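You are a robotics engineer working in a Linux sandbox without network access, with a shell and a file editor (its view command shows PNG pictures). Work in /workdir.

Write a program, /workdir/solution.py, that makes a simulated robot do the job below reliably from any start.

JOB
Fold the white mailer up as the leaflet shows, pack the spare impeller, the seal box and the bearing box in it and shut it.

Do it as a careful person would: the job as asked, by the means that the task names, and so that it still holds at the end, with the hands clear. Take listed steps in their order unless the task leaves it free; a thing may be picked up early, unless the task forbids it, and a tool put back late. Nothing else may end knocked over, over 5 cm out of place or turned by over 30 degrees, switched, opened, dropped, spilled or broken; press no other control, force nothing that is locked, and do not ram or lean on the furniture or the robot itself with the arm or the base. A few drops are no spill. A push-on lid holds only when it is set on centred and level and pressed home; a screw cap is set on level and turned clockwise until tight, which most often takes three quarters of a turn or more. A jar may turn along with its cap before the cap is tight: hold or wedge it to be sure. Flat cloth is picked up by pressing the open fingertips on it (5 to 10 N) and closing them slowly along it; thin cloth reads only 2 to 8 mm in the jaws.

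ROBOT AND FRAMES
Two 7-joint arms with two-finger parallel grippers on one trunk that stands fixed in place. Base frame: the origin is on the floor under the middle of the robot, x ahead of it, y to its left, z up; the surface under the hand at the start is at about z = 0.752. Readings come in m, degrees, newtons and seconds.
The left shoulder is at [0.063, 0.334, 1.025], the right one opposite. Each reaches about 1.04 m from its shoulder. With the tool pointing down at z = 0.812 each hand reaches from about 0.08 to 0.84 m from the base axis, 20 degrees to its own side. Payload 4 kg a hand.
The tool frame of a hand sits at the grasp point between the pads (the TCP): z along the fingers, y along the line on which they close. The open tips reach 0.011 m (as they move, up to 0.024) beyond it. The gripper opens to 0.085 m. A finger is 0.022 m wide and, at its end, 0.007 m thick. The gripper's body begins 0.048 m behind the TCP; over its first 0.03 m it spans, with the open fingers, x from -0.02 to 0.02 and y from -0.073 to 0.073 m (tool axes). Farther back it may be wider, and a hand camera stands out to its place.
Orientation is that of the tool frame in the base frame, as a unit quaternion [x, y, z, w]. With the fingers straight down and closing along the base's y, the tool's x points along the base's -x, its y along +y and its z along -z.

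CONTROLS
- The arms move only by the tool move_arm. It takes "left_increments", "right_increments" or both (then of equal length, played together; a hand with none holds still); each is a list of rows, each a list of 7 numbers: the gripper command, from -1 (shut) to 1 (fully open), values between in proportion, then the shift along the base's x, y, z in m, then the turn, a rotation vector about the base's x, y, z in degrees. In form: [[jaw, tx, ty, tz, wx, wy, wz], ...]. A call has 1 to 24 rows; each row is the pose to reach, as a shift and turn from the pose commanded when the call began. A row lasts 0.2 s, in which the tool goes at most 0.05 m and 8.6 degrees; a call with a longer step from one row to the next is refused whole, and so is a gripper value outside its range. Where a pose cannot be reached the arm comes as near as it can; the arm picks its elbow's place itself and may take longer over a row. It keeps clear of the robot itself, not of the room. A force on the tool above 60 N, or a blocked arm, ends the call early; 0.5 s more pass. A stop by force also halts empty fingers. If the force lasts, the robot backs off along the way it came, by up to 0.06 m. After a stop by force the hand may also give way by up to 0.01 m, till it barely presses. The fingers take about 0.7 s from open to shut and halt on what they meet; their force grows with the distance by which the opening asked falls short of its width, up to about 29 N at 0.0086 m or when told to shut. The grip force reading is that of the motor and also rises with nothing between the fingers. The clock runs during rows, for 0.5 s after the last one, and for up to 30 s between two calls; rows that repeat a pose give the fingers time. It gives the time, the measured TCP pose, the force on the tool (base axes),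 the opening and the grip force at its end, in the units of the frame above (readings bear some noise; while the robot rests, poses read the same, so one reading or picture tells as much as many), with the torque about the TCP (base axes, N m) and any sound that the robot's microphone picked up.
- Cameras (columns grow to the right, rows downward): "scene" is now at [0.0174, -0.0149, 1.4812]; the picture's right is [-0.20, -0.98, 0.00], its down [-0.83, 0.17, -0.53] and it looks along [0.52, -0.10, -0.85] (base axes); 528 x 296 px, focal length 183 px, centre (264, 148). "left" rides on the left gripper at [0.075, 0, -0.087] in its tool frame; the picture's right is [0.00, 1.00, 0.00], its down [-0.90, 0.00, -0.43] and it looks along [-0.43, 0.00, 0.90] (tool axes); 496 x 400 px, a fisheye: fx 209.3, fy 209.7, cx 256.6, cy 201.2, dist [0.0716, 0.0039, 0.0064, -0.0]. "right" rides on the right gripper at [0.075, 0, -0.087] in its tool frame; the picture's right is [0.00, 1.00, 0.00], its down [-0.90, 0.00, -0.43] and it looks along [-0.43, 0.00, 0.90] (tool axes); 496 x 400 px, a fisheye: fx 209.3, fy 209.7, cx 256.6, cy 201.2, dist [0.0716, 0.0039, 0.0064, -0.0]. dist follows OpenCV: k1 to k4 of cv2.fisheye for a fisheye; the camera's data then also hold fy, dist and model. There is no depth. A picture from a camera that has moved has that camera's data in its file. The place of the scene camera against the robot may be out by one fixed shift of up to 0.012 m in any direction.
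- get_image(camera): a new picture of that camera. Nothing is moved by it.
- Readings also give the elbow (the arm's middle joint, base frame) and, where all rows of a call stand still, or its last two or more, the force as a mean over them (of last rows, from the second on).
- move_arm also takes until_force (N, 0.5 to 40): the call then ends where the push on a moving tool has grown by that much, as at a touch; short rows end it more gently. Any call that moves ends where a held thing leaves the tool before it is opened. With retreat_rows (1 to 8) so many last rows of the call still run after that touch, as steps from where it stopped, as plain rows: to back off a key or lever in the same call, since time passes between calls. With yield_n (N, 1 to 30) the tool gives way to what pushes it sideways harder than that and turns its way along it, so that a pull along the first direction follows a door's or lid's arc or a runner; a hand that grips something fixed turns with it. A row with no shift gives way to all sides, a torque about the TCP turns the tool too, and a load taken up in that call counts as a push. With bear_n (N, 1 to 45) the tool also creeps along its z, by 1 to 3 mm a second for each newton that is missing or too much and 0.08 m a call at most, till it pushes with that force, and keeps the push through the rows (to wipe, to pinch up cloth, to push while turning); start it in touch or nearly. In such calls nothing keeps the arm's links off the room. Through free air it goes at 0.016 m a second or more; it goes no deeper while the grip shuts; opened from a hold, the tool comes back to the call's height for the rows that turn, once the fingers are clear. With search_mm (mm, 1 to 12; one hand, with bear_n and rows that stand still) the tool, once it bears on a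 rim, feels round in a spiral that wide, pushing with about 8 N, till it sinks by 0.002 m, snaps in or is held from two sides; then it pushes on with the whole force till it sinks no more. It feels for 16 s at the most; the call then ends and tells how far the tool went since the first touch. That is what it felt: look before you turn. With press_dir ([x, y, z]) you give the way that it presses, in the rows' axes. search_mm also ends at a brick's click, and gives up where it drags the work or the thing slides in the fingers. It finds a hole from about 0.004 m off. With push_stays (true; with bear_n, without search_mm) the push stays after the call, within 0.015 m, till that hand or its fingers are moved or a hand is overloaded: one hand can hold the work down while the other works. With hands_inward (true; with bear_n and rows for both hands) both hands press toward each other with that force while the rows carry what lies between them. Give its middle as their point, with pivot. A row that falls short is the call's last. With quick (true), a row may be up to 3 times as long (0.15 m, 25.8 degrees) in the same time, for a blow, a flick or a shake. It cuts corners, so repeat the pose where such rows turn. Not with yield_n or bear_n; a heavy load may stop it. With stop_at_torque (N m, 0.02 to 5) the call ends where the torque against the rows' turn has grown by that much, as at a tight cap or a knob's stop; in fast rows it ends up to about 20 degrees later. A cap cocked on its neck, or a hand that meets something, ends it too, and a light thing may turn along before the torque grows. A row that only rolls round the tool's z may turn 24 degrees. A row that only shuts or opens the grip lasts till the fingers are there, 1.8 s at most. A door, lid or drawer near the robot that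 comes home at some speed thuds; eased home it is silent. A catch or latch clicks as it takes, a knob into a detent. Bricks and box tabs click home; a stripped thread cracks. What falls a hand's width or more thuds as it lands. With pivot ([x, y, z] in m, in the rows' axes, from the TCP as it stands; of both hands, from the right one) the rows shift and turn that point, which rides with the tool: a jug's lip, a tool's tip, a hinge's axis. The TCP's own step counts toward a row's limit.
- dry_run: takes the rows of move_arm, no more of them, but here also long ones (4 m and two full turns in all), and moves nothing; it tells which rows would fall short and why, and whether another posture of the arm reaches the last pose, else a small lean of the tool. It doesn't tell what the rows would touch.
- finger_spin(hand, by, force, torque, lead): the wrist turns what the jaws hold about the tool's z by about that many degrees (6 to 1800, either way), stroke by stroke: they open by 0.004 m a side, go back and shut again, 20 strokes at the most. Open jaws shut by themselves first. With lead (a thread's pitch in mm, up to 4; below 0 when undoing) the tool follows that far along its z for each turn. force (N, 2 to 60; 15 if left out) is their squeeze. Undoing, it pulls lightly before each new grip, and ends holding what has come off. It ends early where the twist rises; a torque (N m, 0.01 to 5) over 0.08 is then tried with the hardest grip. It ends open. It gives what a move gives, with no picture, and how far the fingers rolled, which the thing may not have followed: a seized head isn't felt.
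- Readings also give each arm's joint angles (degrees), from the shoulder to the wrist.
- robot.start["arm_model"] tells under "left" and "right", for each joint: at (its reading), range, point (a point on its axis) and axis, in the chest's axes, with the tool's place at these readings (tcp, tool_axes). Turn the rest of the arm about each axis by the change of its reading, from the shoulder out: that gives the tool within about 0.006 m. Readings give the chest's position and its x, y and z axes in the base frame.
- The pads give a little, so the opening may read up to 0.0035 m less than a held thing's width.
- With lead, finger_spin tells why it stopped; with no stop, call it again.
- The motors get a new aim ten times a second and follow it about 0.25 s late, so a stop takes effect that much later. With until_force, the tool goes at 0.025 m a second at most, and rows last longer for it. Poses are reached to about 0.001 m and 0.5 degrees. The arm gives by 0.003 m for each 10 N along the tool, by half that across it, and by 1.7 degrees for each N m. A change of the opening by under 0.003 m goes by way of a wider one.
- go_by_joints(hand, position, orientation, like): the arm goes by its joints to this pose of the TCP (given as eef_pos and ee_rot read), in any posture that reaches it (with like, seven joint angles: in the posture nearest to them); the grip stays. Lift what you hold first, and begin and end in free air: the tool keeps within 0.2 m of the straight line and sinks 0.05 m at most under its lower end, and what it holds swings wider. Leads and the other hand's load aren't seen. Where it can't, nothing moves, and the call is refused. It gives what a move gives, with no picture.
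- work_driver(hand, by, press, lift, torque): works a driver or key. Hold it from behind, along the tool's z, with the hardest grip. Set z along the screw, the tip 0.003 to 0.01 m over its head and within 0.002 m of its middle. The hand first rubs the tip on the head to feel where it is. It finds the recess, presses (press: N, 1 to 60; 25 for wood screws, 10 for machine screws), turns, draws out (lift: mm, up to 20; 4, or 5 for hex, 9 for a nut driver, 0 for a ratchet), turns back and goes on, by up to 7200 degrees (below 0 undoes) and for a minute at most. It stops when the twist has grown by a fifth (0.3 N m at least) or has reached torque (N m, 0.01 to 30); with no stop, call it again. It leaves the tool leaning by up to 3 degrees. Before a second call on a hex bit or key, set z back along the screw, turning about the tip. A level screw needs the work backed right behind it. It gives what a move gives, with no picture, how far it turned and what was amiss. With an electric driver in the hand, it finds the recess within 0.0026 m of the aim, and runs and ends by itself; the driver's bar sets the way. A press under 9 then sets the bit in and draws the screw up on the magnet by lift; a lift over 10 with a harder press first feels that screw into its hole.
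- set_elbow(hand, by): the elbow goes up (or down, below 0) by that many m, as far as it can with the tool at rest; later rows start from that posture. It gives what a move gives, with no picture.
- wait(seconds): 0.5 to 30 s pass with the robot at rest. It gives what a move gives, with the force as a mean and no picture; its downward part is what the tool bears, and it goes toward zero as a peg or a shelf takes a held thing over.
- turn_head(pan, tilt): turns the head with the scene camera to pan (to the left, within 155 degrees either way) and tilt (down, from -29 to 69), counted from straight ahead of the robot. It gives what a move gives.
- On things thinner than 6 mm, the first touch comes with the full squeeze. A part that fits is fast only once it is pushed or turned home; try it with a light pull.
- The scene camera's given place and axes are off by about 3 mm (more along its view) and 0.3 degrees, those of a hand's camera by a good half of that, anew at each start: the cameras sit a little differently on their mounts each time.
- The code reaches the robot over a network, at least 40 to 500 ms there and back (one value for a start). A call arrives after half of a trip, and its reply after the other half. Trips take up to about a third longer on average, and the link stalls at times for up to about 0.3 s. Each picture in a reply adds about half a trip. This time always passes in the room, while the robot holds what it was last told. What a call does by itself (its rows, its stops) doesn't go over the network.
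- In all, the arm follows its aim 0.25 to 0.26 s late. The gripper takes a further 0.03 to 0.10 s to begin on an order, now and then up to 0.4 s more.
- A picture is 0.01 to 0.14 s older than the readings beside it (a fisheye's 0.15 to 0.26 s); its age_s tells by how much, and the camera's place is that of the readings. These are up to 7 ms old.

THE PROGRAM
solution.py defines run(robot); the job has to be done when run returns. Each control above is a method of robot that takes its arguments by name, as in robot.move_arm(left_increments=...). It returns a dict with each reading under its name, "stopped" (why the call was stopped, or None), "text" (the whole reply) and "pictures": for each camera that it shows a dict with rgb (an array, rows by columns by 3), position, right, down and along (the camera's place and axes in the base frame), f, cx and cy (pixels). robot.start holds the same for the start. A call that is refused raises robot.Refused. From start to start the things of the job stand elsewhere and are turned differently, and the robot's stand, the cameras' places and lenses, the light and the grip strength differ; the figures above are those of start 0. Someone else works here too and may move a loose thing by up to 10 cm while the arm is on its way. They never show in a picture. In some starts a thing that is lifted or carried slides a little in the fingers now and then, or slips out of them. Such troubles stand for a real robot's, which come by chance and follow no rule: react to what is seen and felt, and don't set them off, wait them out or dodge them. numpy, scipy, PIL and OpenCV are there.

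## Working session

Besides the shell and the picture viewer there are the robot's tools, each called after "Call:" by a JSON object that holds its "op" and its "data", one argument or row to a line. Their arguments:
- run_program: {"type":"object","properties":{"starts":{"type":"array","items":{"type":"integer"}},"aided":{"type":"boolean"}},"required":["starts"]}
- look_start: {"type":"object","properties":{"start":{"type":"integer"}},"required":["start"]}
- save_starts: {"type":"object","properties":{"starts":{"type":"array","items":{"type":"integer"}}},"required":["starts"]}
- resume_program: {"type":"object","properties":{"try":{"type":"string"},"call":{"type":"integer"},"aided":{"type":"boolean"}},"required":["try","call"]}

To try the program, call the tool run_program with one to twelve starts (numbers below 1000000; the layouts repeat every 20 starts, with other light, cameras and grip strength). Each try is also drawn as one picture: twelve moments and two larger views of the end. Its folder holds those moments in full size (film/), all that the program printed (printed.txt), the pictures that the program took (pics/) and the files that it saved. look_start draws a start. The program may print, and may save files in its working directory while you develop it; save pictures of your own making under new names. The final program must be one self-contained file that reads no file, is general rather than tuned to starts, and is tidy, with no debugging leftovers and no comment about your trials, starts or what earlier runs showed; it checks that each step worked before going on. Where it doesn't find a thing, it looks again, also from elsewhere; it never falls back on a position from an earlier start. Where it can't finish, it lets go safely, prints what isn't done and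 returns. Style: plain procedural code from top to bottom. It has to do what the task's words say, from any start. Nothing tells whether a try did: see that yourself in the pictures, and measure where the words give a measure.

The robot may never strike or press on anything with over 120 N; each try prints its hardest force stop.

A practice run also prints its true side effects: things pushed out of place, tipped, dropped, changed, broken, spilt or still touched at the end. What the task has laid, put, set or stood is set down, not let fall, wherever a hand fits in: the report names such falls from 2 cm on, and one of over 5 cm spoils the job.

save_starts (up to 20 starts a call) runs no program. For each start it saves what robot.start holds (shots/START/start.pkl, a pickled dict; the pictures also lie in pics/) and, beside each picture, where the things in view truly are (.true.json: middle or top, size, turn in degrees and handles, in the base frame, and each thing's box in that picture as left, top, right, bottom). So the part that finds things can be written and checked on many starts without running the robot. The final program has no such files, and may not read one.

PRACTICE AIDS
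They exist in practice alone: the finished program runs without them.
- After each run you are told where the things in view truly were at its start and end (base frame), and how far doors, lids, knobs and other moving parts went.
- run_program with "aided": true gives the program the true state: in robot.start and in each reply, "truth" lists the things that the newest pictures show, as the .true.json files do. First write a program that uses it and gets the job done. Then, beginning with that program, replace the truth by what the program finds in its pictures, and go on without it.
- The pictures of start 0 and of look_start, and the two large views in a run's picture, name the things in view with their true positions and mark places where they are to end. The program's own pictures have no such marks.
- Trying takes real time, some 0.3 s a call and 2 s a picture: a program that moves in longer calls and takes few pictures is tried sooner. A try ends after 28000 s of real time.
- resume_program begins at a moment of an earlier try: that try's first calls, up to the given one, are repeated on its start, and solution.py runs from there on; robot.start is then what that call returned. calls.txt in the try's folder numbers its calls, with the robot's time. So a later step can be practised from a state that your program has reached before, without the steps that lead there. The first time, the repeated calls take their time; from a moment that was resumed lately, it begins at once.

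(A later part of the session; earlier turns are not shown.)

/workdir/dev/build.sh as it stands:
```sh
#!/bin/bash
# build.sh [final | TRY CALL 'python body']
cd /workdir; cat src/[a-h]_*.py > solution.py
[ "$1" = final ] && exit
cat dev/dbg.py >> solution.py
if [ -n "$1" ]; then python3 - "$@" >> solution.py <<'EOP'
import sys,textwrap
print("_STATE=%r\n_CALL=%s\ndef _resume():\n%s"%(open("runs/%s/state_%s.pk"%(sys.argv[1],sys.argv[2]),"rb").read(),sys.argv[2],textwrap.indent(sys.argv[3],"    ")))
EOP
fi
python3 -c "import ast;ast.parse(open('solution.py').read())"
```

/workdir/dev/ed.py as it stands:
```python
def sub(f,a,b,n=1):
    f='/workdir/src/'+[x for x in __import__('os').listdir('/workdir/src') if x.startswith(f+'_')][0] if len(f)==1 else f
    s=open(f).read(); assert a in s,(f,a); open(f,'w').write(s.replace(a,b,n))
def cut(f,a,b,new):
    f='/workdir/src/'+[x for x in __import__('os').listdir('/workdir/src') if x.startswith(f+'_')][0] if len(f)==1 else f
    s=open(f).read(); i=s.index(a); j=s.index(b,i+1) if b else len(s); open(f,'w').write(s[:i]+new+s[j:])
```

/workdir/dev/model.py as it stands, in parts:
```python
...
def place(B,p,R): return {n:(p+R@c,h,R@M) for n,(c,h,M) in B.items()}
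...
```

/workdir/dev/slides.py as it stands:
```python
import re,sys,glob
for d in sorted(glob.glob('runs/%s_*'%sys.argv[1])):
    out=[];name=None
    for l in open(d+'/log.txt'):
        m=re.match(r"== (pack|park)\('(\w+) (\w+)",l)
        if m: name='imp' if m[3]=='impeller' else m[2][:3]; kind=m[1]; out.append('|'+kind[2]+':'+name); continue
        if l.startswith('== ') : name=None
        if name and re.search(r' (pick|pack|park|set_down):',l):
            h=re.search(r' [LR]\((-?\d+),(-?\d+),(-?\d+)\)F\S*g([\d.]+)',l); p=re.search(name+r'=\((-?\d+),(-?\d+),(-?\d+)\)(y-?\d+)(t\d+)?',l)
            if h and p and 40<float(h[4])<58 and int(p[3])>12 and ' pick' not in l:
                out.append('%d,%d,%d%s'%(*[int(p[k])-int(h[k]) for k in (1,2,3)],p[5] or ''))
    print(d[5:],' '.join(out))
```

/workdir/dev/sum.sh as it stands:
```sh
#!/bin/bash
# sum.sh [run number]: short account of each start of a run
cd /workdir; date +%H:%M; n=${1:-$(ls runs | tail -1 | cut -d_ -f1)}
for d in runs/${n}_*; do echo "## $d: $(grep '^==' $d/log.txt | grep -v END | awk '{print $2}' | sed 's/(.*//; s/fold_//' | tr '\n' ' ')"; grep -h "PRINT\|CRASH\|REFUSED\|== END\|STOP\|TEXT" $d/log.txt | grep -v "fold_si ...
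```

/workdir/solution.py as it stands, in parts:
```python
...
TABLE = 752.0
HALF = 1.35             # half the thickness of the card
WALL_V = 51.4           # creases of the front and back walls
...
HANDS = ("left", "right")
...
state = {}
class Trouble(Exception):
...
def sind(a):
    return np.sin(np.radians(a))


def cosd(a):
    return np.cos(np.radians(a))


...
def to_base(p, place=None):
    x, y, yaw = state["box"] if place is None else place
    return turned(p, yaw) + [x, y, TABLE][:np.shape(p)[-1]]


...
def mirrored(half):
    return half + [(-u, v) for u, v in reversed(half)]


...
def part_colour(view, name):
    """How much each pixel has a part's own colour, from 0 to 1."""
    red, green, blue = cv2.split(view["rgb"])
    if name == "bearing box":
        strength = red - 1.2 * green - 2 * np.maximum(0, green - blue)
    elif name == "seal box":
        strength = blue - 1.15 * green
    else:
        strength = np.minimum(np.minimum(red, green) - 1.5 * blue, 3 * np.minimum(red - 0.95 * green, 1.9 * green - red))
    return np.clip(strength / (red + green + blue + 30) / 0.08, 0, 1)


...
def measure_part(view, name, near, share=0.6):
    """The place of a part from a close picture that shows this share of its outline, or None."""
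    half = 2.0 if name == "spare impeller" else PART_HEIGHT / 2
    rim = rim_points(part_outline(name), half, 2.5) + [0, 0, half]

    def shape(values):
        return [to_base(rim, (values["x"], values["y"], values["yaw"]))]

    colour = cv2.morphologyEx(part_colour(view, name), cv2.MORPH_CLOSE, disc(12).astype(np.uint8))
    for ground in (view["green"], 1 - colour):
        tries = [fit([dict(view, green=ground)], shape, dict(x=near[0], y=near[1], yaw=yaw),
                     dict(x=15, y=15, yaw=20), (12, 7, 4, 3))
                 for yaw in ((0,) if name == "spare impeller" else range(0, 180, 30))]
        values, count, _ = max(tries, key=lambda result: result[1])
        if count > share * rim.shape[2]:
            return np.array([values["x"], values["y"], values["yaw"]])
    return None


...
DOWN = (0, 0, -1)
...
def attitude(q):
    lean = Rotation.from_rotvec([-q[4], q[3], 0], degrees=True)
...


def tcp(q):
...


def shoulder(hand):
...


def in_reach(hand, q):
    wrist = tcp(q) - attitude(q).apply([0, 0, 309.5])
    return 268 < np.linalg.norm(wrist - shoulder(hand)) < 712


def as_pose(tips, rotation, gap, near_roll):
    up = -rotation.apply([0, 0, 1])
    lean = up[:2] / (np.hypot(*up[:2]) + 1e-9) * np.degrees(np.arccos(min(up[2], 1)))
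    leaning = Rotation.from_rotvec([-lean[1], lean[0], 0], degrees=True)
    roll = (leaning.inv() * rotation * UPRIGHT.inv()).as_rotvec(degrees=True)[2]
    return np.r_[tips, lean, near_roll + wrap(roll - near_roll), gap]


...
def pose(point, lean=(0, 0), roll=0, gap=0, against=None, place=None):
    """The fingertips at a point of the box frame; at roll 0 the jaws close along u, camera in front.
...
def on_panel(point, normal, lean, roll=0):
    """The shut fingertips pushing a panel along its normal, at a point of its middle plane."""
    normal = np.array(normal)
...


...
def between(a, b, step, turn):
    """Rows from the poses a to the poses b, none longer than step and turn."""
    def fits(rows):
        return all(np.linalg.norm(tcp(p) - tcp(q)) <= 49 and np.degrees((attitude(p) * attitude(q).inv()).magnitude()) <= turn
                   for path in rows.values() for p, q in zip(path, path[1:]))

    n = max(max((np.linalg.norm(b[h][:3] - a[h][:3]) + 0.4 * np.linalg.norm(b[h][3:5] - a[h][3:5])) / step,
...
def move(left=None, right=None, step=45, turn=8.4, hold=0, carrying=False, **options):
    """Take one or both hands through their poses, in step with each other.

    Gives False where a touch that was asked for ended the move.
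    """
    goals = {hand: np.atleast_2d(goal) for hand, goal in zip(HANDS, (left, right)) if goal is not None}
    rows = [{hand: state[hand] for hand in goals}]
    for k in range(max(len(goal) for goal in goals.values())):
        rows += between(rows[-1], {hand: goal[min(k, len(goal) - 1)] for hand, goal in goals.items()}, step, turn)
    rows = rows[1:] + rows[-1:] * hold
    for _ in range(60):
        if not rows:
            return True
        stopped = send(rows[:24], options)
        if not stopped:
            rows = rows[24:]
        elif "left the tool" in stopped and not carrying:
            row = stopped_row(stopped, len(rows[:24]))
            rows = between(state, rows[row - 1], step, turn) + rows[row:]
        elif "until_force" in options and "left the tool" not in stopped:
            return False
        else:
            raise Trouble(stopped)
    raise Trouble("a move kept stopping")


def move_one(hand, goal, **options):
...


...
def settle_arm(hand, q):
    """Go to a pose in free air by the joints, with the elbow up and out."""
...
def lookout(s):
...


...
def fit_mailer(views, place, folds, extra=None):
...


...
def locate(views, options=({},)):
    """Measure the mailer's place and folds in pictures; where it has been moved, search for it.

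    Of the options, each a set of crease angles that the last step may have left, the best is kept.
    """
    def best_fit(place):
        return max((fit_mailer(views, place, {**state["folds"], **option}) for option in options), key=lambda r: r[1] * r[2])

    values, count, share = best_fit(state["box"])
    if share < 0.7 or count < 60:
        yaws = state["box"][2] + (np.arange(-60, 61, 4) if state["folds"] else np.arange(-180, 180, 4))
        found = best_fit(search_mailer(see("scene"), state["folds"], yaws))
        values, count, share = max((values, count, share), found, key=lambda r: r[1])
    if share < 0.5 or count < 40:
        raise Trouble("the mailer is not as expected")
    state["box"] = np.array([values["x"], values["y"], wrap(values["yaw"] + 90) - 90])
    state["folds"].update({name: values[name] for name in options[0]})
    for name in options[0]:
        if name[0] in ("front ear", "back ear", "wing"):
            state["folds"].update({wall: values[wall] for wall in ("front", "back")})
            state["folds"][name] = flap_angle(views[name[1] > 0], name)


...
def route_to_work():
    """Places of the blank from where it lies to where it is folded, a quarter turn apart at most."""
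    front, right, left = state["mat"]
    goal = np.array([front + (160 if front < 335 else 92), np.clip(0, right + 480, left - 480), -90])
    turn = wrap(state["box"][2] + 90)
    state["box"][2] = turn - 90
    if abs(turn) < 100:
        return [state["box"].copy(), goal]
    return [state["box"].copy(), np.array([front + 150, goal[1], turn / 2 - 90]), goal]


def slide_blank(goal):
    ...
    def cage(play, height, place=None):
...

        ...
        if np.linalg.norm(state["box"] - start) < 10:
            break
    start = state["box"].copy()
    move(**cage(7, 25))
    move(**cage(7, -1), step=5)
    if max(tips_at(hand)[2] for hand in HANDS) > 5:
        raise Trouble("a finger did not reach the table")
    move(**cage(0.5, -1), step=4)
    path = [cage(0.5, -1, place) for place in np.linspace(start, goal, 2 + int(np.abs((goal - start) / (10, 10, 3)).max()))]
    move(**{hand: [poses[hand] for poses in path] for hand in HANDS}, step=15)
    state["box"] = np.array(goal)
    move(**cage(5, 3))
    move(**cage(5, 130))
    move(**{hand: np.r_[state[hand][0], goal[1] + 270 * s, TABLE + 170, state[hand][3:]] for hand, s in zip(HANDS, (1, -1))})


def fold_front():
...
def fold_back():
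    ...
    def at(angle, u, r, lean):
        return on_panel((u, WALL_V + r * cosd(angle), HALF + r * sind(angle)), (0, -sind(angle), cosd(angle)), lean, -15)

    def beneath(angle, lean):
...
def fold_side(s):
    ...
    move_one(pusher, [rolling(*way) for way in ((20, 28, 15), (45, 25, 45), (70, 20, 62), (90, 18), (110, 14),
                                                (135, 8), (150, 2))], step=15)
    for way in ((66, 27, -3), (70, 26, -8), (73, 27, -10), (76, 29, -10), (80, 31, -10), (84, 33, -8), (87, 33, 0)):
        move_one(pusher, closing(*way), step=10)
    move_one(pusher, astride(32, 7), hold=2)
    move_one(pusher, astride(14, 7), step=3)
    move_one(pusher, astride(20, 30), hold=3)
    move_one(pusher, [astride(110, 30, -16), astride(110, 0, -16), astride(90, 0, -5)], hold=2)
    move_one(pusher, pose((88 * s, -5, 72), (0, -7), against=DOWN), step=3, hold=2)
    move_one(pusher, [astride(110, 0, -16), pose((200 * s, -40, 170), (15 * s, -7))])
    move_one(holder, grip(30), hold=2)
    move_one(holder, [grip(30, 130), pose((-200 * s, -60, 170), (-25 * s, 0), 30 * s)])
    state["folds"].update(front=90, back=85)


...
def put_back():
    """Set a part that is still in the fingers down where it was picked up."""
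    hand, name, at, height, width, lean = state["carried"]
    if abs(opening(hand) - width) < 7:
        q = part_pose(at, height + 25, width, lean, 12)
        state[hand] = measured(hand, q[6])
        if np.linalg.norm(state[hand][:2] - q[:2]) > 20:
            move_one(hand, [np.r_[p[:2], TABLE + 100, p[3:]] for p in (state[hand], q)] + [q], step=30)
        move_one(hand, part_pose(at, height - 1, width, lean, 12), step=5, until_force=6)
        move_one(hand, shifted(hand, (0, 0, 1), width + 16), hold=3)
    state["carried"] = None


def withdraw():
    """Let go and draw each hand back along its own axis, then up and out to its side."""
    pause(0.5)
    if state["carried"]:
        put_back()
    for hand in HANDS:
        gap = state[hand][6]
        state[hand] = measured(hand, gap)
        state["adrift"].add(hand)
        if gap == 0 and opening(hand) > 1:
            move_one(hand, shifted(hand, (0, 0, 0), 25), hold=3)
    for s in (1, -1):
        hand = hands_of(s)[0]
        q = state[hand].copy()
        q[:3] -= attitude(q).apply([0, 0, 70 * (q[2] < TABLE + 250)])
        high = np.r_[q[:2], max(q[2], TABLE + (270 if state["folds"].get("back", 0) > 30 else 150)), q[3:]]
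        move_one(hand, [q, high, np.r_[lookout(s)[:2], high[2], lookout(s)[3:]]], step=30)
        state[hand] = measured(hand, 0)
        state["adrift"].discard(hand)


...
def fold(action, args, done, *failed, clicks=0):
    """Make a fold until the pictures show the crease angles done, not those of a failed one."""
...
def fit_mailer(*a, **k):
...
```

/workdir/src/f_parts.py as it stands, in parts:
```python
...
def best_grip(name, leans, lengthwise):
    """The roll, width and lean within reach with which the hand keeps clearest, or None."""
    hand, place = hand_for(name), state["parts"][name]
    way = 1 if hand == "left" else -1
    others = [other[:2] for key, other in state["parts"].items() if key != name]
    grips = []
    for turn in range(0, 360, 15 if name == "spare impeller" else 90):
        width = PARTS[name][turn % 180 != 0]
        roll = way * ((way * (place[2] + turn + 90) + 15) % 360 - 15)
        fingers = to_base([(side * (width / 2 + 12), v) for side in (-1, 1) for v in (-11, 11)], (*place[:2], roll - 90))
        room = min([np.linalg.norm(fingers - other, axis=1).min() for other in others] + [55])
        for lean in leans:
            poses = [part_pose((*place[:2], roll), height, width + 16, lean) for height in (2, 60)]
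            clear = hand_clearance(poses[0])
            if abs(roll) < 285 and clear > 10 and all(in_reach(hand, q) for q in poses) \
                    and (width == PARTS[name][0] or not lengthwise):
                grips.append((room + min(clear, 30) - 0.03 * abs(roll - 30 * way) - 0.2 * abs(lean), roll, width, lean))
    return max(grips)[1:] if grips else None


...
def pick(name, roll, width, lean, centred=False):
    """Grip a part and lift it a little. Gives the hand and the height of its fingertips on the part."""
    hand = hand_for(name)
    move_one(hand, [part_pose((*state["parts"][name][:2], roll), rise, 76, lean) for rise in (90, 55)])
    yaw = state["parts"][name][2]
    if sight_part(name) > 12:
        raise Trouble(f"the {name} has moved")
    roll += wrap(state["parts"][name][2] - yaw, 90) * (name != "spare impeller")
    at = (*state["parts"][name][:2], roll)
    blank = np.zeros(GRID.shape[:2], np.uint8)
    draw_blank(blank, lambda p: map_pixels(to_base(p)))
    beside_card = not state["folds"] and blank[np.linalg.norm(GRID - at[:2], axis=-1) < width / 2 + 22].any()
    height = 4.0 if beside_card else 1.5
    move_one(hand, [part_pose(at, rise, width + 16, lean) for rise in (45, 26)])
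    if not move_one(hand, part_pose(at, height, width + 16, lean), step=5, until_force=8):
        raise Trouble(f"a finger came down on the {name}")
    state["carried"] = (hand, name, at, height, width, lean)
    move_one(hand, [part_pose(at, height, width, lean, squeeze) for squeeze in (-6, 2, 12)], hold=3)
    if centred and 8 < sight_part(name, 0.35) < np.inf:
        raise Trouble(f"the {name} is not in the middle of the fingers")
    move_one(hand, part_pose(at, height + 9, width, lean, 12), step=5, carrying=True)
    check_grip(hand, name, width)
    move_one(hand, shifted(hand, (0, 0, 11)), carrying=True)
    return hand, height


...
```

```bash
cd /workdir && python3 - <<'E'
exec(open('dev/ed.py').read())
cut('d','def in_reach(','def as_pose','''def shoulder_to_wrist(hand, q):
    return tcp(q) - attitude(q).apply([0, 0, 309.5]) - shoulder(hand)


def in_reach(hand, q):
    return 268 < np.linalg.norm(shoulder_to_wrist(hand, q)) < 712


def eased(hand, q):
    """A pose leaned about its fingertips as far as it takes to keep the arm from its full stretch or fold."""
    q = np.array(q, float)
    for _ in range(8):
        arm = shoulder_to_wrist(hand, q)
        excess = np.linalg.norm(arm) - np.clip(np.linalg.norm(arm), 256, 720)
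        q[3:5] -= np.clip(excess / 5, -2.5, 2.5) * arm[:2] / np.linalg.norm(arm[:2])
    return q


''')
sub('d','''    goals = {hand: np.atleast_2d(goal) for hand, goal in zip(HANDS, (left, right)) if goal is not None}
''','''    goals = {hand: [eased(hand, q) for q in np.atleast_2d(goal)]
             for hand, goal in zip(HANDS, (left, right)) if goal is not None}
''')
sub('d','''        rows += between(rows[-1], {hand: goal[min(k, len(goal) - 1)] for hand, goal in goals.items()}, step, turn)
''','''        rows += between(rows[-1], {hand: goal[min(k, len(goal) - 1)] for hand, goal in goals.items()}, step, turn)
''')
sub('d','''        return all(np.linalg.norm(tcp(p) - tcp(q)) <= 49 and np.degrees((attitude(p) * attitude(q).inv()).magnitude()) <= turn
''','''        return all(np.linalg.norm(tcp(p) - tcp(q)) <= 49
                   and np.degrees((attitude(p) * attitude(q).inv()).magnitude()) <= turn
''')
sub('g','(160 if front < 335 else 92)','(160 if front < 335 else 84)')
sub('g','pose((88 * s, -5, 72), (0, -7), against=DOWN), step=3, hold=2','pose((88 * s, -5, 67), (0, -7), against=DOWN), step=3, hold=2')
sub('h','''        move_one(hand, [q, high, np.r_[lookout(s)[:2], high[2], lookout(s)[3:]]], step=30)
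''','''        aside = np.r_[lookout(s)[:2], high[2], lookout(s)[3:]]
        try:
            move_one(hand, [q, high, aside], step=30)
        except Trouble:
            settle_arm(hand, aside)
''')
sub('h','hand, name, at, height, width, lean = state["carried"]','hand, at, height, width, lean = state["carried"]')
sub('f','state["carried"] = (hand, name, at, height, width, lean)','state["carried"] = (hand, at, height, width, lean)')
# long lines
sub('c','''        strength = np.minimum(np.minimum(red, green) - 1.5 * blue, 3 * np.minimum(red - 0.95 * green, 1.9 * green - red))
''','''        brassy = 3 * np.minimum(red - 0.95 * green, 1.9 * green - red)
        strength = np.minimum(np.minimum(red, green) - 1.5 * blue, brassy)
''')
sub('e','''        return max((fit_mailer(views, place, {**state["folds"], **option}) for option in options), key=lambda r: r[1] * r[2])
''','''        fits = [fit_mailer(views, place, {**state["folds"], **option}) for option in options]
        return max(fits, key=lambda result: result[1] * result[2])
''')
sub('e','key=lambda r: r[1])','key=lambda result: result[1])')
sub('f','''        fingers = to_base([(side * (width / 2 + 12), v) for side in (-1, 1) for v in (-11, 11)], (*place[:2], roll - 90))
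''','''        fingers = to_base(mirrored([(width / 2 + 12, -11), (width / 2 + 12, 11)]), (*place[:2], roll - 90))
''')
sub('g','''    path = [cage(0.5, -1, place) for place in np.linspace(start, goal, 2 + int(np.abs((goal - start) / (10, 10, 3)).max()))]
''','''    places = np.linspace(start, goal, 2 + int(np.abs((goal - start) / (10, 10, 3)).max()))
    path = [cage(0.5, -1, place) for place in places]
''')
sub('g','''    move(**{hand: np.r_[state[hand][0], goal[1] + 270 * s, TABLE + 170, state[hand][3:]] for hand, s in zip(HANDS, (1, -1))})
''','''    move(**{hand: np.r_[state[hand][0], goal[1] + 270 * s, TABLE + 170, state[hand][3:]]
            for hand, s in zip(HANDS, (1, -1))})
''')
sub('g','''        return on_panel((u, WALL_V + r * cosd(angle), HALF + r * sind(angle)), (0, -sind(angle), cosd(angle)), lean, -15)
''','''        point = (u, WALL_V + r * cosd(angle), HALF + r * sind(angle))
        return on_panel(point, (0, -sind(angle), cosd(angle)), lean, -15)
''')
open('src/f_parts.py','a').write('\n\n')
E
tail -c 150 src/f_parts.py | cat -A | tail -4; python3 dev/reach.py 380 545; dev/build.sh; cp solution.py /tmp/sol_dbg.py
```

```text
0, rise)) for rise in (1, 26)])$
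    move_one(hand, [part_pose(at(0), 110, state[hand][6], lean), part_pose(at(150 * s), 150, 0, lean), lookout(s)])$
$
$
380.0 [('fold_ears', 1120, 'r', 256, 430), ('fold_ears', 1120, 'l', 256, 430), ('crease_tuck', 1244, 'r', 267, 499), ('crease_tuck', 1245, 'r', 267, 296)]
545.0 [('fold_back', 1067, 'r', 520, 720), ('fold_back', 1076, 'r', 509, 719), ('fold_back', 1078, 'r', 719, 719), ('fold_back', 1079, 'r', 719, 719), ('fold_back', 1082, 'r', 610, 713), ('lower_lid', 1267, 'r', 653, 719), ('lower_lid', 1268, 'r', 599, 718)]
```

Call:
{"op": "run_program", "data": {
  "starts": [33,49,52,57,42],
  "aided": true
}}

```text
start 33: the program ran to its end; ended at 669 s after 393 calls; force stops 0; side effects: none; picture: runs/050_start33/film.png
truly, at the start (base frame, m): white mailer middle [0.544, -0.063, 0.753], turned -83.0 degrees; spare impeller middle [0.63, 0.398, 0.76], turned -8.0 degrees; white mailer inside top [0.548, -0.063, 0.755], turned -83.0 degrees; seal box middle [0.749, -0.305, 0.76], turned -163.0 degrees; bearing box middle [0.477, -0.266, 0.76], turned -71.0 degrees; white mailer left inner wall middle [0.518, 0.147, 0.753], turned to 0.0 degrees (shut 90.0, open 0.0); white mailer right front ear middle [0.471, -0.186, 0.753], turned to -0.0 degrees (shut 90.0, open 0.0); white mailer right inner wall middle [0.57, -0.274, 0.753], turned to 0.0 degrees (shut 90.0, open 0.0); white mailer left wall top middle [0.523, 0.107, 0.753], turned to 0.0 degrees (shut 90.0, open 0.0); white mailer right wall top middle [0.565, -0.234, 0.753], turned to 0.0 degrees (shut 90.0, open 0.0); white mailer left front ear middle [0.443, 0.038, 0.753], turned to -0.0 degrees (shut 90.0, open 0.0); white mailer left outer wall middle [0.528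, 0.067, 0.753], turned to -0.0 degrees (shut 90.0, open 0.0); white mailer right outer wall middle [0.56, -0.193, 0.753], turned to -0.0 degrees (shut 90.0, open 0.0); white mailer left back ear middle [0.617, 0.059, 0.753], turned to 0.0 degrees (shut 90.0, open 0.0); white mailer front wall middle [0.456, -0.074, 0.753], turned to -0.0 degrees (shut 90.0, open 0.0); white mailer right back ear middle [0.644, -0.165, 0.753], turned to 0.0 degrees (shut 90.0, open 0.0)
truly, at the end (base frame, m): white mailer middle [0.522, -0.002, 0.753], turned -90.0 degrees; white mailer right wall top middle [0.521, -0.092, 0.829], turned to 88.8 degrees (shut 90.0, open 0.0); white mailer left wall top middle [0.522, 0.088, 0.829], turned to 88.3 degrees (shut 90.0, open 0.0); white mailer right outer wall middle [0.521, -0.096, 0.791], turned to 89.6 degrees (shut 90.0, open 0.0); white mailer right lid wing middle [0.524, -0.084, 0.799], turned to 89.3 degrees (shut 90.0, open 0.0); white mailer left outer wall middle [0.522, 0.091, 0.791], turned to 89.6 degrees (shut 90.0, open 0.0); white mailer right inner wall middle [0.521, -0.088, 0.792], turned to 90.6 degrees (shut 90.0, open 0.0); white mailer left inner wall middle [0.522, 0.084, 0.792], turned to 91.1 degrees (shut 90.0, open 0.0); white mailer left front ear middle [0.492, 0.088, 0.79], turned to 89.4 degrees (shut 90.0, open 0.0); white mailer lid middle [0.522, -0.002, 0.826], turned to 91.6 degrees (shut 90.0, open 0.0); white mailer back wall middle [0.573, -0.002, 0.791], turned to 91.0 degrees (shut 90.0, open 0.0); white mailer front wall middle [0.469, -0.002, 0.791], turned to 88.2 degrees (shut 90.0, open 0.0)
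truly, parts that move: white mailer left inner wall turns from 90 (shut) to 0 (open) degrees: 0 at the start, 0 to 110.9 on the way, 91.1 at the end; white mailer right front ear turns from 90 (shut) to 0 (open) degrees: -0 at the start, -23.8 to 158 on the way, 89.4 at the end; white mailer right inner wall turns from 90 (shut) to 0 (open) degrees: 0 at the start, 0 to 109.8 on the way, 90.6 at the end; white mailer left wall top turns from 90 (shut) to 0 (open) degrees: 0 at the start, 0 to 91.2 on the way, 88.3 at the end; white mailer right wall top turns from 90 (shut) to 0 (open) degrees: 0 at the start, 0 to 91.1 on the way, 88.8 at the end; white mailer left front ear turns from 90 (shut) to 0 (open) degrees: -0 at the start, -23.8 to 155.7 on the way, 89.4 at the end; white mailer left outer wall turns from 90 (shut) to 0 (open) degrees: -0 at the start, -0.1 to 90.3 on the way, 89.6 at the end; white mailer right outer wall turns from 90 (shut) to 0 (open) degrees: -0 at the start, -0 to 90.3 on the way, 89.6 at the end
looking again, because stopped in row 6 (left hand): the held thing left the tool; the commanded pose is now the measured one
looking again, because stopped in row 11 (right hand): the held thing left the tool; the commanded pose is now the measured one
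the mailer is folded, packed and shut

start 49: the program ran to its end; ended at 749 s after 357 calls; force stops 0; side effects: none; picture: runs/050_start49/film.png
truly, at the start (base frame, m): white mailer middle [0.511, -0.027, 0.753], turned -113.0 degrees; spare impeller middle [0.512, 0.314, 0.76], turned 11.0 degrees; white mailer inside top [0.515, -0.028, 0.755], turned -113.0 degrees; seal box middle [0.674, -0.404, 0.76], turned 154.0 degrees; bearing box middle [0.405, -0.321, 0.76], turned 145.0 degrees; white mailer left wall top middle [0.578, 0.132, 0.753], turned to 0.0 degrees (shut 90.0, open 0.0); white mailer left outer wall middle [0.562, 0.094, 0.753], turned to -0.0 degrees (shut 90.0, open 0.0); white mailer left front ear middle [0.474, 0.111, 0.753], turned to -0.0 degrees (shut 90.0, open 0.0); white mailer left inner wall middle [0.593, 0.168, 0.753], turned to 0.0 degrees (shut 90.0, open 0.0); white mailer right inner wall middle [0.429, -0.222, 0.753], turned to 0.0 degrees (shut 90.0, open 0.0); white mailer right wall top middle [0.445, -0.185, 0.753], turned to 0.0 degrees (shut 90.0, open 0.0); white mailer right outer wall middle [0.461, -0.148, 0.753], turned to -0.0 degrees (shut 90.0, open 0.0); white mailer right back ear middle [0.548, -0.165, 0.753], turned to 0.0 degrees (shut 90.0, open 0.0); white mailer left back ear middle [0.636, 0.043, 0.753], turned to 0.0 degrees (shut 90.0, open 0.0); white mailer front wall middle [0.43, 0.007, 0.753], turned to -0.0 degrees (shut 90.0, open 0.0); white mailer right lid wing middle [0.631, -0.196, 0.753], turned to 0.0 degrees (shut 90.0, open 0.0)
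truly, at the end (base frame, m): white mailer right wall top middle [0.431, -0.091, 0.828], turned to 91.3 degrees (shut 90.0, open 0.0); white mailer left wall top middle [0.433, 0.089, 0.828], turned to 92.0 degrees (shut 90.0, open 0.0); white mailer right outer wall middle [0.431, -0.094, 0.791], turned to 89.6 degrees (shut 90.0, open 0.0); white mailer left outer wall middle [0.433, 0.093, 0.791], turned to 89.6 degrees (shut 90.0, open 0.0); white mailer right lid wing middle [0.434, -0.083, 0.799], turned to 89.3 degrees (shut 90.0, open 0.0); white mailer right inner wall middle [0.431, -0.087, 0.792], turned to 88.2 degrees (shut 90.0, open 0.0); white mailer left inner wall middle [0.433, 0.086, 0.792], turned to 87.4 degrees (shut 90.0, open 0.0); white mailer lid middle [0.432, -0.001, 0.826], turned to 91.6 degrees (shut 90.0, open 0.0); white mailer back wall middle [0.483, -0.001, 0.791], turned to 91.0 degrees (shut 90.0, open 0.0); white mailer front wall middle [0.38, 0.0, 0.791], turned to 89.3 degrees (shut 90.0, open 0.0)
truly, parts that move: white mailer left wall top turns from 90 (shut) to 0 (open) degrees: 0 at the start, 0 to 93.8 on the way, 92 at the end; white mailer left outer wall turns from 90 (shut) to 0 (open) degrees: -0 at the start, -0.1 to 90.4 on the way, 89.6 at the end; white mailer left front ear turns from 90 (shut) to 0 (open) degrees: -0 at the start, -27.6 to 154.9 on the way, 89.5 at the end; white mailer left inner wall turns from 90 (shut) to 0 (open) degrees: 0 at the start, -0.1 to 108.8 on the way, 87.4 at the end; white mailer right inner wall turns from 90 (shut) to 0 (open) degrees: 0 at the start, 0 to 116.2 on the way, 88.2 at the end; white mailer right wall top turns from 90 (shut) to 0 (open) degrees: 0 at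 the start, 0 to 93.4 on the way, 91.3 at the end; white mailer right outer wall turns from 90 (shut) to 0 (open) degrees: -0 at the start, -0 to 90.3 on the way, 89.6 at the end; white mailer right back ear turns from 90 (shut) to 0 (open) degrees: 0 at the start, -27.8 to 151 on the way, 89.5 at the end
trying again, because stopped in row 2 (right hand): the held thing left the tool; the commanded pose is now the measured one
the mailer is folded, packed and shut

start 52: the program ran to its end; ended at 756 s after 337 calls; force stops 0; side effects: none; picture: runs/050_start52/film.png
truly, at the start (base frame, m): white mailer middle [0.571, -0.079, 0.753], turned -115.0 degrees; spare impeller middle [0.501, 0.196, 0.76], turned -3.0 degrees; white mailer inside top [0.575, -0.08, 0.755], turned -115.0 degrees; seal box middle [0.603, -0.322, 0.76], turned -113.0 degrees; bearing box middle [0.692, -0.365, 0.76], turned -114.0 degrees; white mailer right inner wall middle [0.482, -0.271, 0.753], turned to 0.0 degrees (shut 90.0, open 0.0); white mailer right wall top middle [0.499, -0.235, 0.753], turned to 0.0 degrees (shut 90.0, open 0.0); white mailer right outer wall middle [0.516, -0.198, 0.753], turned to -0.0 degrees (shut 90.0, open 0.0); white mailer right back ear middle [0.603, -0.218, 0.753], turned to 0.0 degrees (shut 90.0, open 0.0); white mailer left front ear middle [0.539, 0.06, 0.753], turned to -0.0 degrees (shut 90.0, open 0.0); white mailer right front ear middle [0.444, -0.144, 0.753], turned to -0.0 degrees (shut 90.0, open 0.0); white mailer front wall middle [0.49, -0.041, 0.753], turned to -0.0 degrees (shut 90.0, open 0.0); white mailer right lid wing middle [0.684, -0.252, 0.753], turned to 0.0 degrees (shut 90.0,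 open 0.0); white mailer left outer wall middle [0.626, 0.04, 0.753], turned to -0.0 degrees (shut 90.0, open 0.0); white mailer left wall top middle [0.643, 0.077, 0.753], turned to 0.0 degrees (shut 90.0, open 0.0); white mailer left inner wall middle [0.66, 0.113, 0.753], turned to 0.0 degrees (shut 90.0, open 0.0)
truly, at the end (base frame, m): white mailer left wall top middle [0.537, 0.092, 0.829], turned to 89.3 degrees (shut 90.0, open 0.0); white mailer right wall top middle [0.526, -0.088, 0.829], turned to 88.6 degrees (shut 90.0, open 0.0); white mailer left outer wall middle [0.537, 0.095, 0.791], turned to 89.6 degrees (shut 90.0, open 0.0); white mailer right outer wall middle [0.526, -0.092, 0.791], turned to 89.6 degrees (shut 90.0, open 0.0); white mailer right lid wing middle [0.529, -0.08, 0.799], turned to 90.5 degrees (shut 90.0, open 0.0); white mailer left inner wall middle [0.536, 0.088, 0.792], turned to 90.2 degrees (shut 90.0, open 0.0); white mailer right inner wall middle [0.526, -0.084, 0.792], turned to 90.8 degrees (shut 90.0, open 0.0); white mailer lid middle [0.532, 0.002, 0.826], turned to 91.6 degrees (shut 90.0, open 0.0); white mailer back wall middle [0.582, -0.001, 0.791], turned to 91.0 degrees (shut 90.0, open 0.0); white mailer tuck flap middle [0.482, 0.005, 0.79], turned to 88.0 degrees (shut 90.0, open 0.0); white mailer front wall middle [0.479, 0.005, 0.791], turned to 89.3 degrees (shut 90.0, open 0.0)
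truly, parts that move: white mailer right inner wall turns from 90 (shut) to 0 (open) degrees: 0 at the start, 0 to 108.8 on the way, 90.8 at the end; white mailer right wall top turns from 90 (shut) to 0 (open) degrees: 0 at the start, 0 to 91.1 on the way, 88.6 at the end; white mailer right outer wall turns from 90 (shut) to 0 (open) degrees: -0 at the start, -0 to 90.3 on the way, 89.6 at the end; white mailer right back ear turns from 90 (shut) to 0 (open) degrees: 0 at the start, -24.6 to 155.5 on the way, 89.5 at the end; white mailer left front ear turns from 90 (shut) to 0 (open) degrees: -0 at the start, -24.4 to 155 on the way, 89.5 at the end; white mailer right front ear turns from 90 (shut) to 0 (open) degrees: -0 at the start, -24.4 to 155.2 on the way, 89.5 at the end; white mailer front wall turns from 90 (shut) to 0 (open) degrees: -0 at the start, -1.3 to 145.5 on the way, 89.3 at the end; white mailer right lid wing turns from 90 (shut) to 0 (open) degrees: 0 at the start, 0 to 158.2 on the way, 90.5 at the end
the mailer is folded, packed and shut

start 57: the program ran to its end; ended at 678 s after 366 calls; force stops 0; side effects: none; picture: runs/050_start57/film.png
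truly, at the start (base frame, m): white mailer middle [0.559, -0.032, 0.753], turned -120.0 degrees; spare impeller middle [0.512, 0.337, 0.76], turned -50.0 degrees; white mailer inside top [0.563, -0.034, 0.755], turned -120.0 degrees; seal box middle [0.563, -0.266, 0.76], turned -25.0 degrees; bearing box middle [0.612, -0.338, 0.76], turned 88.0 degrees; white mailer left front ear middle [0.539, 0.109, 0.753], turned to -0.0 degrees (shut 90.0, open 0.0); white mailer left outer wall middle [0.624, 0.082, 0.753], turned to -0.0 degrees (shut 90.0, open 0.0); white mailer left wall top middle [0.644, 0.117, 0.753], turned to 0.0 degrees (shut 90.0, open 0.0); white mailer left inner wall middle [0.664, 0.152, 0.753], turned to 0.0 degrees (shut 90.0, open 0.0); white mailer front wall middle [0.482, 0.011, 0.753], turned to -0.0 degrees (shut 90.0, open 0.0); white mailer right inner wall middle [0.455, -0.216, 0.753], turned to 0.0 degrees (shut 90.0, open 0.0); white mailer right wall top middle [0.475, -0.182, 0.753], turned to 0.0 degrees (shut 90.0, open 0.0); white mailer right outer wall middle [0.495, -0.146, 0.753], turned to -0.0 degrees (shut 90.0, open 0.0); white mailer right back ear middle [0.58, -0.174, 0.753], turned to 0.0 degrees (shut 90.0, open 0.0); white mailer left back ear middle [0.691, 0.023, 0.753], turned to 0.0 degrees (shut 90.0, open 0.0); white mailer right front ear middle [0.428, -0.087, 0.753], turned to -0.0 degrees (shut 90.0, open 0.0)
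truly, at the end (base frame, m): white mailer middle [0.534, 0.0, 0.753], turned -95.0 degrees; white mailer left wall top middle [0.542, 0.089, 0.828], turned to 91.1 degrees (shut 90.0, open 0.0); white mailer right wall top middle [0.525, -0.09, 0.829], turned to 90.3 degrees (shut 90.0, open 0.0); white mailer left outer wall middle [0.543, 0.093, 0.791], turned to 89.6 degrees (shut 90.0, open 0.0); white mailer right outer wall middle [0.525, -0.094, 0.791], turned to 89.6 degrees (shut 90.0, open 0.0); white mailer right lid wing middle [0.529, -0.082, 0.799], turned to 89.8 degrees (shut 90.0, open 0.0); white mailer left inner wall middle [0.542, 0.086, 0.792], turned to 88.3 degrees (shut 90.0, open 0.0); white mailer right inner wall middle [0.526, -0.086, 0.792], turned to 89.1 degrees (shut 90.0, open 0.0); white mailer lid middle [0.534, 0.0, 0.826], turned to 91.6 degrees (shut 90.0, open 0.0); white mailer back wall middle [0.584, -0.005, 0.791], turned to 91.0 degrees (shut 90.0, open 0.0); white mailer tuck flap middle [0.485, 0.004, 0.79], turned to 88.0 degrees (shut 90.0, open 0.0); white mailer front wall middle [0.482, 0.005, 0.791], turned to 89.3 degrees (shut 90.0, open 0.0); leaflet middle [1.008, 0.059, 0.885], turned -94.0 degrees
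truly, parts that move: white mailer left front ear turns from 90 (shut) to 0 (open) degrees: -0 at the start, -27.9 to 156.4 on the way, 89.5 at the end; white mailer left outer wall turns from 90 (shut) to 0 (open) degrees: -0 at the start, -0.1 to 90.3 on the way, 89.6 at the end; white mailer left wall top turns from 90 (shut) to 0 (open) degrees: 0 at the start, 0 to 92.5 on the way, 91.1 at the end; white mailer left inner wall turns from 90 (shut) to 0 (open) degrees: 0 at the start, 0 to 110.9 on the way, 88.3 at the end; white mailer front wall turns from 90 (shut) to 0 (open) degrees: -0 at the start, -1.6 to 146.6 on the way, 89.3 at the end; white mailer right inner wall turns from 90 (shut) to 0 (open) degrees: 0 at the start, 0 to 110.6 on the way, 89.1 at the end; white mailer right wall top turns from 90 (shut) to 0 (open) degrees: 0 at the start, 0 to 92.3 on the way, 90.3 at the end; white mailer right outer wall turns from 90 (shut) to 0 (open) degrees: -0 at the start, -0 to 90.3 on the way, 89.6 at the end
trying again, because the seal box has moved
the mailer is folded, packed and shut

start 42: the program ran to its end; ended at 681 s after 371 calls; force stops 0; side effects: none; picture: runs/050_start42/film.png
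truly, at the start (base frame, m): white mailer middle [0.362, -0.067, 0.753], turned -66.0 degrees; spare impeller middle [0.325, 0.27, 0.76], turned 41.0 degrees; white mailer inside top [0.366, -0.066, 0.755], turned -66.0 degrees; seal box middle [0.332, -0.424, 0.76], turned 99.0 degrees; bearing box middle [0.429, -0.382, 0.76], turned 76.0 degrees; white mailer left back ear middle [0.397, 0.071, 0.753], turned to 0.0 degrees (shut 90.0, open 0.0); white mailer left outer wall middle [0.309, 0.052, 0.753], turned to -0.0 degrees (shut 90.0, open 0.0); white mailer back wall middle [0.444, -0.031, 0.753], turned to -0.0 degrees (shut 90.0, open 0.0); white mailer left wall top middle [0.293, 0.09, 0.753], turned to 0.0 degrees (shut 90.0, open 0.0); white mailer left lid wing middle [0.478, 0.104, 0.753], turned to 0.0 degrees (shut 90.0, open 0.0); white mailer left front ear middle [0.237, 0.0, 0.753], turned to -0.0 degrees (shut 90.0, open 0.0); white mailer lid middle [0.524, 0.004, 0.753], turned to -0.0 degrees (shut 90.0, open 0.0); white mailer front wall middle [0.281, -0.103, 0.753], turned to -0.0 degrees (shut 90.0, open 0.0); white mailer left inner wall middle [0.276, 0.126, 0.753], turned to 0.0 degrees (shut 90.0, open 0.0); white mailer right back ear middle [0.488, -0.135, 0.753], turned to 0.0 degrees (shut 90.0, open 0.0); white mailer right outer wall middle [0.415, -0.187, 0.753], turned to -0.0 degrees (shut 90.0, open 0.0)
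truly, at the end (base frame, m): white mailer left wall top middle [0.392, 0.092, 0.829], turned to 88.2 degrees (shut 90.0, open 0.0); white mailer right wall top middle [0.398, -0.088, 0.829], turned to 84.7 degrees (shut 90.0, open 0.0); white mailer left outer wall middle [0.392, 0.095, 0.791], turned to 89.6 degrees (shut 90.0, open 0.0); white mailer right outer wall middle [0.399, -0.092, 0.791], turned to 89.7 degrees (shut 90.0, open 0.0); white mailer right lid wing middle [0.401, -0.08, 0.799], turned to 90.2 degrees (shut 90.0, open 0.0); white mailer left inner wall middle [0.393, 0.088, 0.792], turned to 91.3 degrees (shut 90.0, open 0.0); white mailer right inner wall middle [0.398, -0.085, 0.793], turned to 94.7 degrees (shut 90.0, open 0.0); white mailer lid middle [0.396, 0.002, 0.826], turned to 91.6 degrees (shut 90.0, open 0.0); white mailer back wall middle [0.446, 0.003, 0.791], turned to 91.0 degrees (shut 90.0, open 0.0); white mailer tuck flap middle [0.347, 0.0, 0.79], turned to 88.0 degrees (shut 90.0, open 0.0); white mailer front wall middle [0.344, 0.0, 0.791], turned to 89.3 degrees (shut 90.0, open 0.0); leaflet middle [0.809, -0.066, 0.885], turned -92.0 degrees
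truly, parts that move: white mailer left back ear turns from 90 (shut) to 0 (open) degrees: 0 at the start, -25.2 to 157.4 on the way, 89.5 at the end; white mailer left outer wall turns from 90 (shut) to 0 (open) degrees: -0 at the start, -0.1 to 90.3 on the way, 89.6 at the end; white mailer back wall turns from 90 (shut) to 0 (open) degrees: -0 at the start, -0 to 146.9 on the way, 91 at the end; white mailer left wall top turns from 90 (shut) to 0 (open) degrees: 0 at the start, 0 to 89.1 on the way, 88.2 at the end; white mailer left lid wing turns from 90 (shut) to 0 (open) degrees: 0 at the start, 0 to 160.1 on the way, 90.8 at the end; white mailer left front ear turns from 90 (shut) to 0 (open) degrees: -0 at the start, -27.9 to 155 on the way, 89.5 at the end; white mailer lid turns from 90 (shut) to 0 (open) degrees: -0 at the start, -28.3 to 91.6 on the way, 91.6 at the end; white mailer front wall turns from 90 (shut) to 0 (open) degrees: -0 at the start, -0 to 147.2 on the way, 89.3 at the end
looking again, because stopped in row 3 (right hand): the held thing left the tool; the commanded pose is now the measured one
the mailer is folded, packed and shut
```

```bash
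cd /workdir && cat dev/build.sh && dev/sum.sh 050 2>&1 | tail -40; python3 dev/slides.py 050 2>&1 | tail -40
```

```text
#!/bin/bash
# build.sh [final | TRY CALL 'python body']
cd /workdir; cat src/[a-h]_*.py > solution.py
[ "$1" = final ] && exit
cat dev/dbg.py >> solution.py
if [ -n "$1" ]; then python3 - "$@" >> solution.py <<'EOP'
import sys,textwrap
print("_STATE=%r\n_CALL=%s\ndef _resume():\n%s"%(open("runs/%s/state_%s.pk"%(sys.argv[1],sys.argv[2]),"rb").read(),sys.argv[2],textwrap.indent(sys.argv[3],"    ")))
EOP
fi
python3 -c "import ast;ast.parse(open('solution.py').read())"
21:47
## runs/050_start33: survey lay_out park slide_blank front back ears ears side side pack withdraw pack pack withdraw pack pack wing wing hold_rim crease_tuck lower_lid press_lid 
#209 376s pack:947  L(-225,21,25)F(-0,-0,1)g43.6 | imp=(-340,64,8)y66 STOP stopped in row 6 (left hand): the held thing left the tool; the commanded pose is now the measured one
PRINT looking again, because stopped in row 6 (left hand): the held thing left the tool; the commanded pose is now the measured one
#266 454s pack:947  R(262,3,18)F(-0,0,-0)g43.8 | sea=(277,104,8)y-47 STOP stopped in row 11 (right hand): the held thing left the tool; the commanded pose is now the measured one
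PRINT looking again, because stopped in row 11 (right hand): the held thing left the tool; the commanded pose is now the measured one
PRINT the mailer is folded, packed and shut
== END fw=88 lbe=90 lfe=89 liw=91 low=90 lwt=88 rbe=90 rfe=89 riw=91 row=90 rwt=89 llw=91 rlw=89 bw=91 lid=92 tf=88
## runs/050_start42: survey lay_out park slide_blank front back ears ears side side pack pack pack withdraw pack wing wing hold_rim crease_tuck lower_lid press_lid 
#273 498s pack:947  R(370,21,23)F(-1,-0,0)g31.8 STOP stopped in row 3 (right hand): the held thing left the tool; the commanded pose is now the measured one
PRINT looking again, because stopped in row 3 (right hand): the held thing left the tool; the commanded pose is now the measured one
PRINT the mailer is folded, packed and shut
== END bw=91 fw=89 lbe=90 lfe=90 liw=91 llw=91 low=90 lwt=88 lid=92 rbe=90 row=90 riw=95 rwt=85 tf=88 rfe=90 rlw=90
## runs/050_start49: survey lay_out park withdraw lay_out park slide_blank front back ears ears side side pack pack pack wing wing hold_rim crease_tuck lower_lid press_lid 
#32 49s park:836  R(350,60,19)F(0,-0,-0)g31.9 | bea=(325,33,8)y-102 STOP stopped in row 2 (right hand): the held thing left the tool; the commanded pose is now the measured one
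PRINT trying again, because stopped in row 2 (right hand): the held thing left the tool; the commanded pose is now the measured one
PRINT the mailer is folded, packed and shut
== END fw=89 lbe=90 lfe=90 liw=87 low=90 lwt=92 rbe=90 riw=88 rlw=89 row=90 rwt=91 bw=91 lid=92 rfe=90 llw=90 tf=88
## runs/050_start52: survey lay_out park slide_blank front back ears ears side side pack pack pack wing wing hold_rim crease_tuck lower_lid press_lid 
PRINT the mailer is folded, packed and shut
== END fw=89 lfe=90 liw=90 low=90 lwt=89 rbe=90 rfe=90 riw=91 rlw=91 row=90 rwt=89 bw=91 lbe=90 lid=92 tf=88 llw=91
## runs/050_start57: survey lay_out park park withdraw lay_out park slide_blank front back ears ears side side pack pack pack wing wing hold_rim crease_tuck lower_lid press_lid 
PRINT trying again, because the seal box has moved
PRINT the mailer is folded, packed and shut
== END fw=89 lbe=90 lfe=90 liw=88 low=90 lwt=91 rbe=90 rfe=90 riw=89 row=90 rwt=90 rlw=90 bw=91 lid=92 tf=88 llw=89
050_start33 |r:bea 0,0,3 |c:imp |c:imp 0,-1,3 1,0,3 |c:sea |c:sea 0,1,2t2 1,1,2t2 |c:bea 0,0,3 -1,0,3
050_start42 |r:imp -1,0,7 |c:imp 0,-2,3 0,-3,3 |c:sea 0,-1,7 0,0,7 |c:bea |c:bea 0,-2,4 0,-1,-1t1
050_start49 |r:bea |r:bea -1,0,7 |c:imp 0,-3,4 0,-3,4 |c:sea -1,1,8 0,0,7 |c:bea 0,-1,2 0,-1,3
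050_start52 |r:imp -1,0,7 |c:imp 1,-3,2 -1,-3,2 |c:sea 0,0,8 -1,0,8 |c:bea 0,-1,4 0,-1,4
050_start57 |r:imp 2,-2,8 |r:sea |r:sea 1,2,8 |c:imp 0,-3,3 0,-3,3 |c:sea 0,-3,7 0,-3,7 |c:bea 1,-2,3 0,-2,3
```

```bash
cd /workdir && ls; ls src; wc -l src/*; ls -d runs/* 2>/dev/null | tail -5
```

```text
dev
pics
runs
shots
solution.py
src
start0
a_head.py
b_shape.py
c_vision.py
d_motion.py
e_look.py
f_parts.py
g_fold.py
h_main.py
   56 src/a_head.py
   78 src/b_shape.py
  226 src/c_vision.py
  244 src/d_motion.py
  107 src/e_look.py
  251 src/f_parts.py
  328 src/g_fold.py
  162 src/h_main.py
 1452 total
runs/050_start33
runs/050_start42
runs/050_start49
runs/050_start52
runs/050_start57
```

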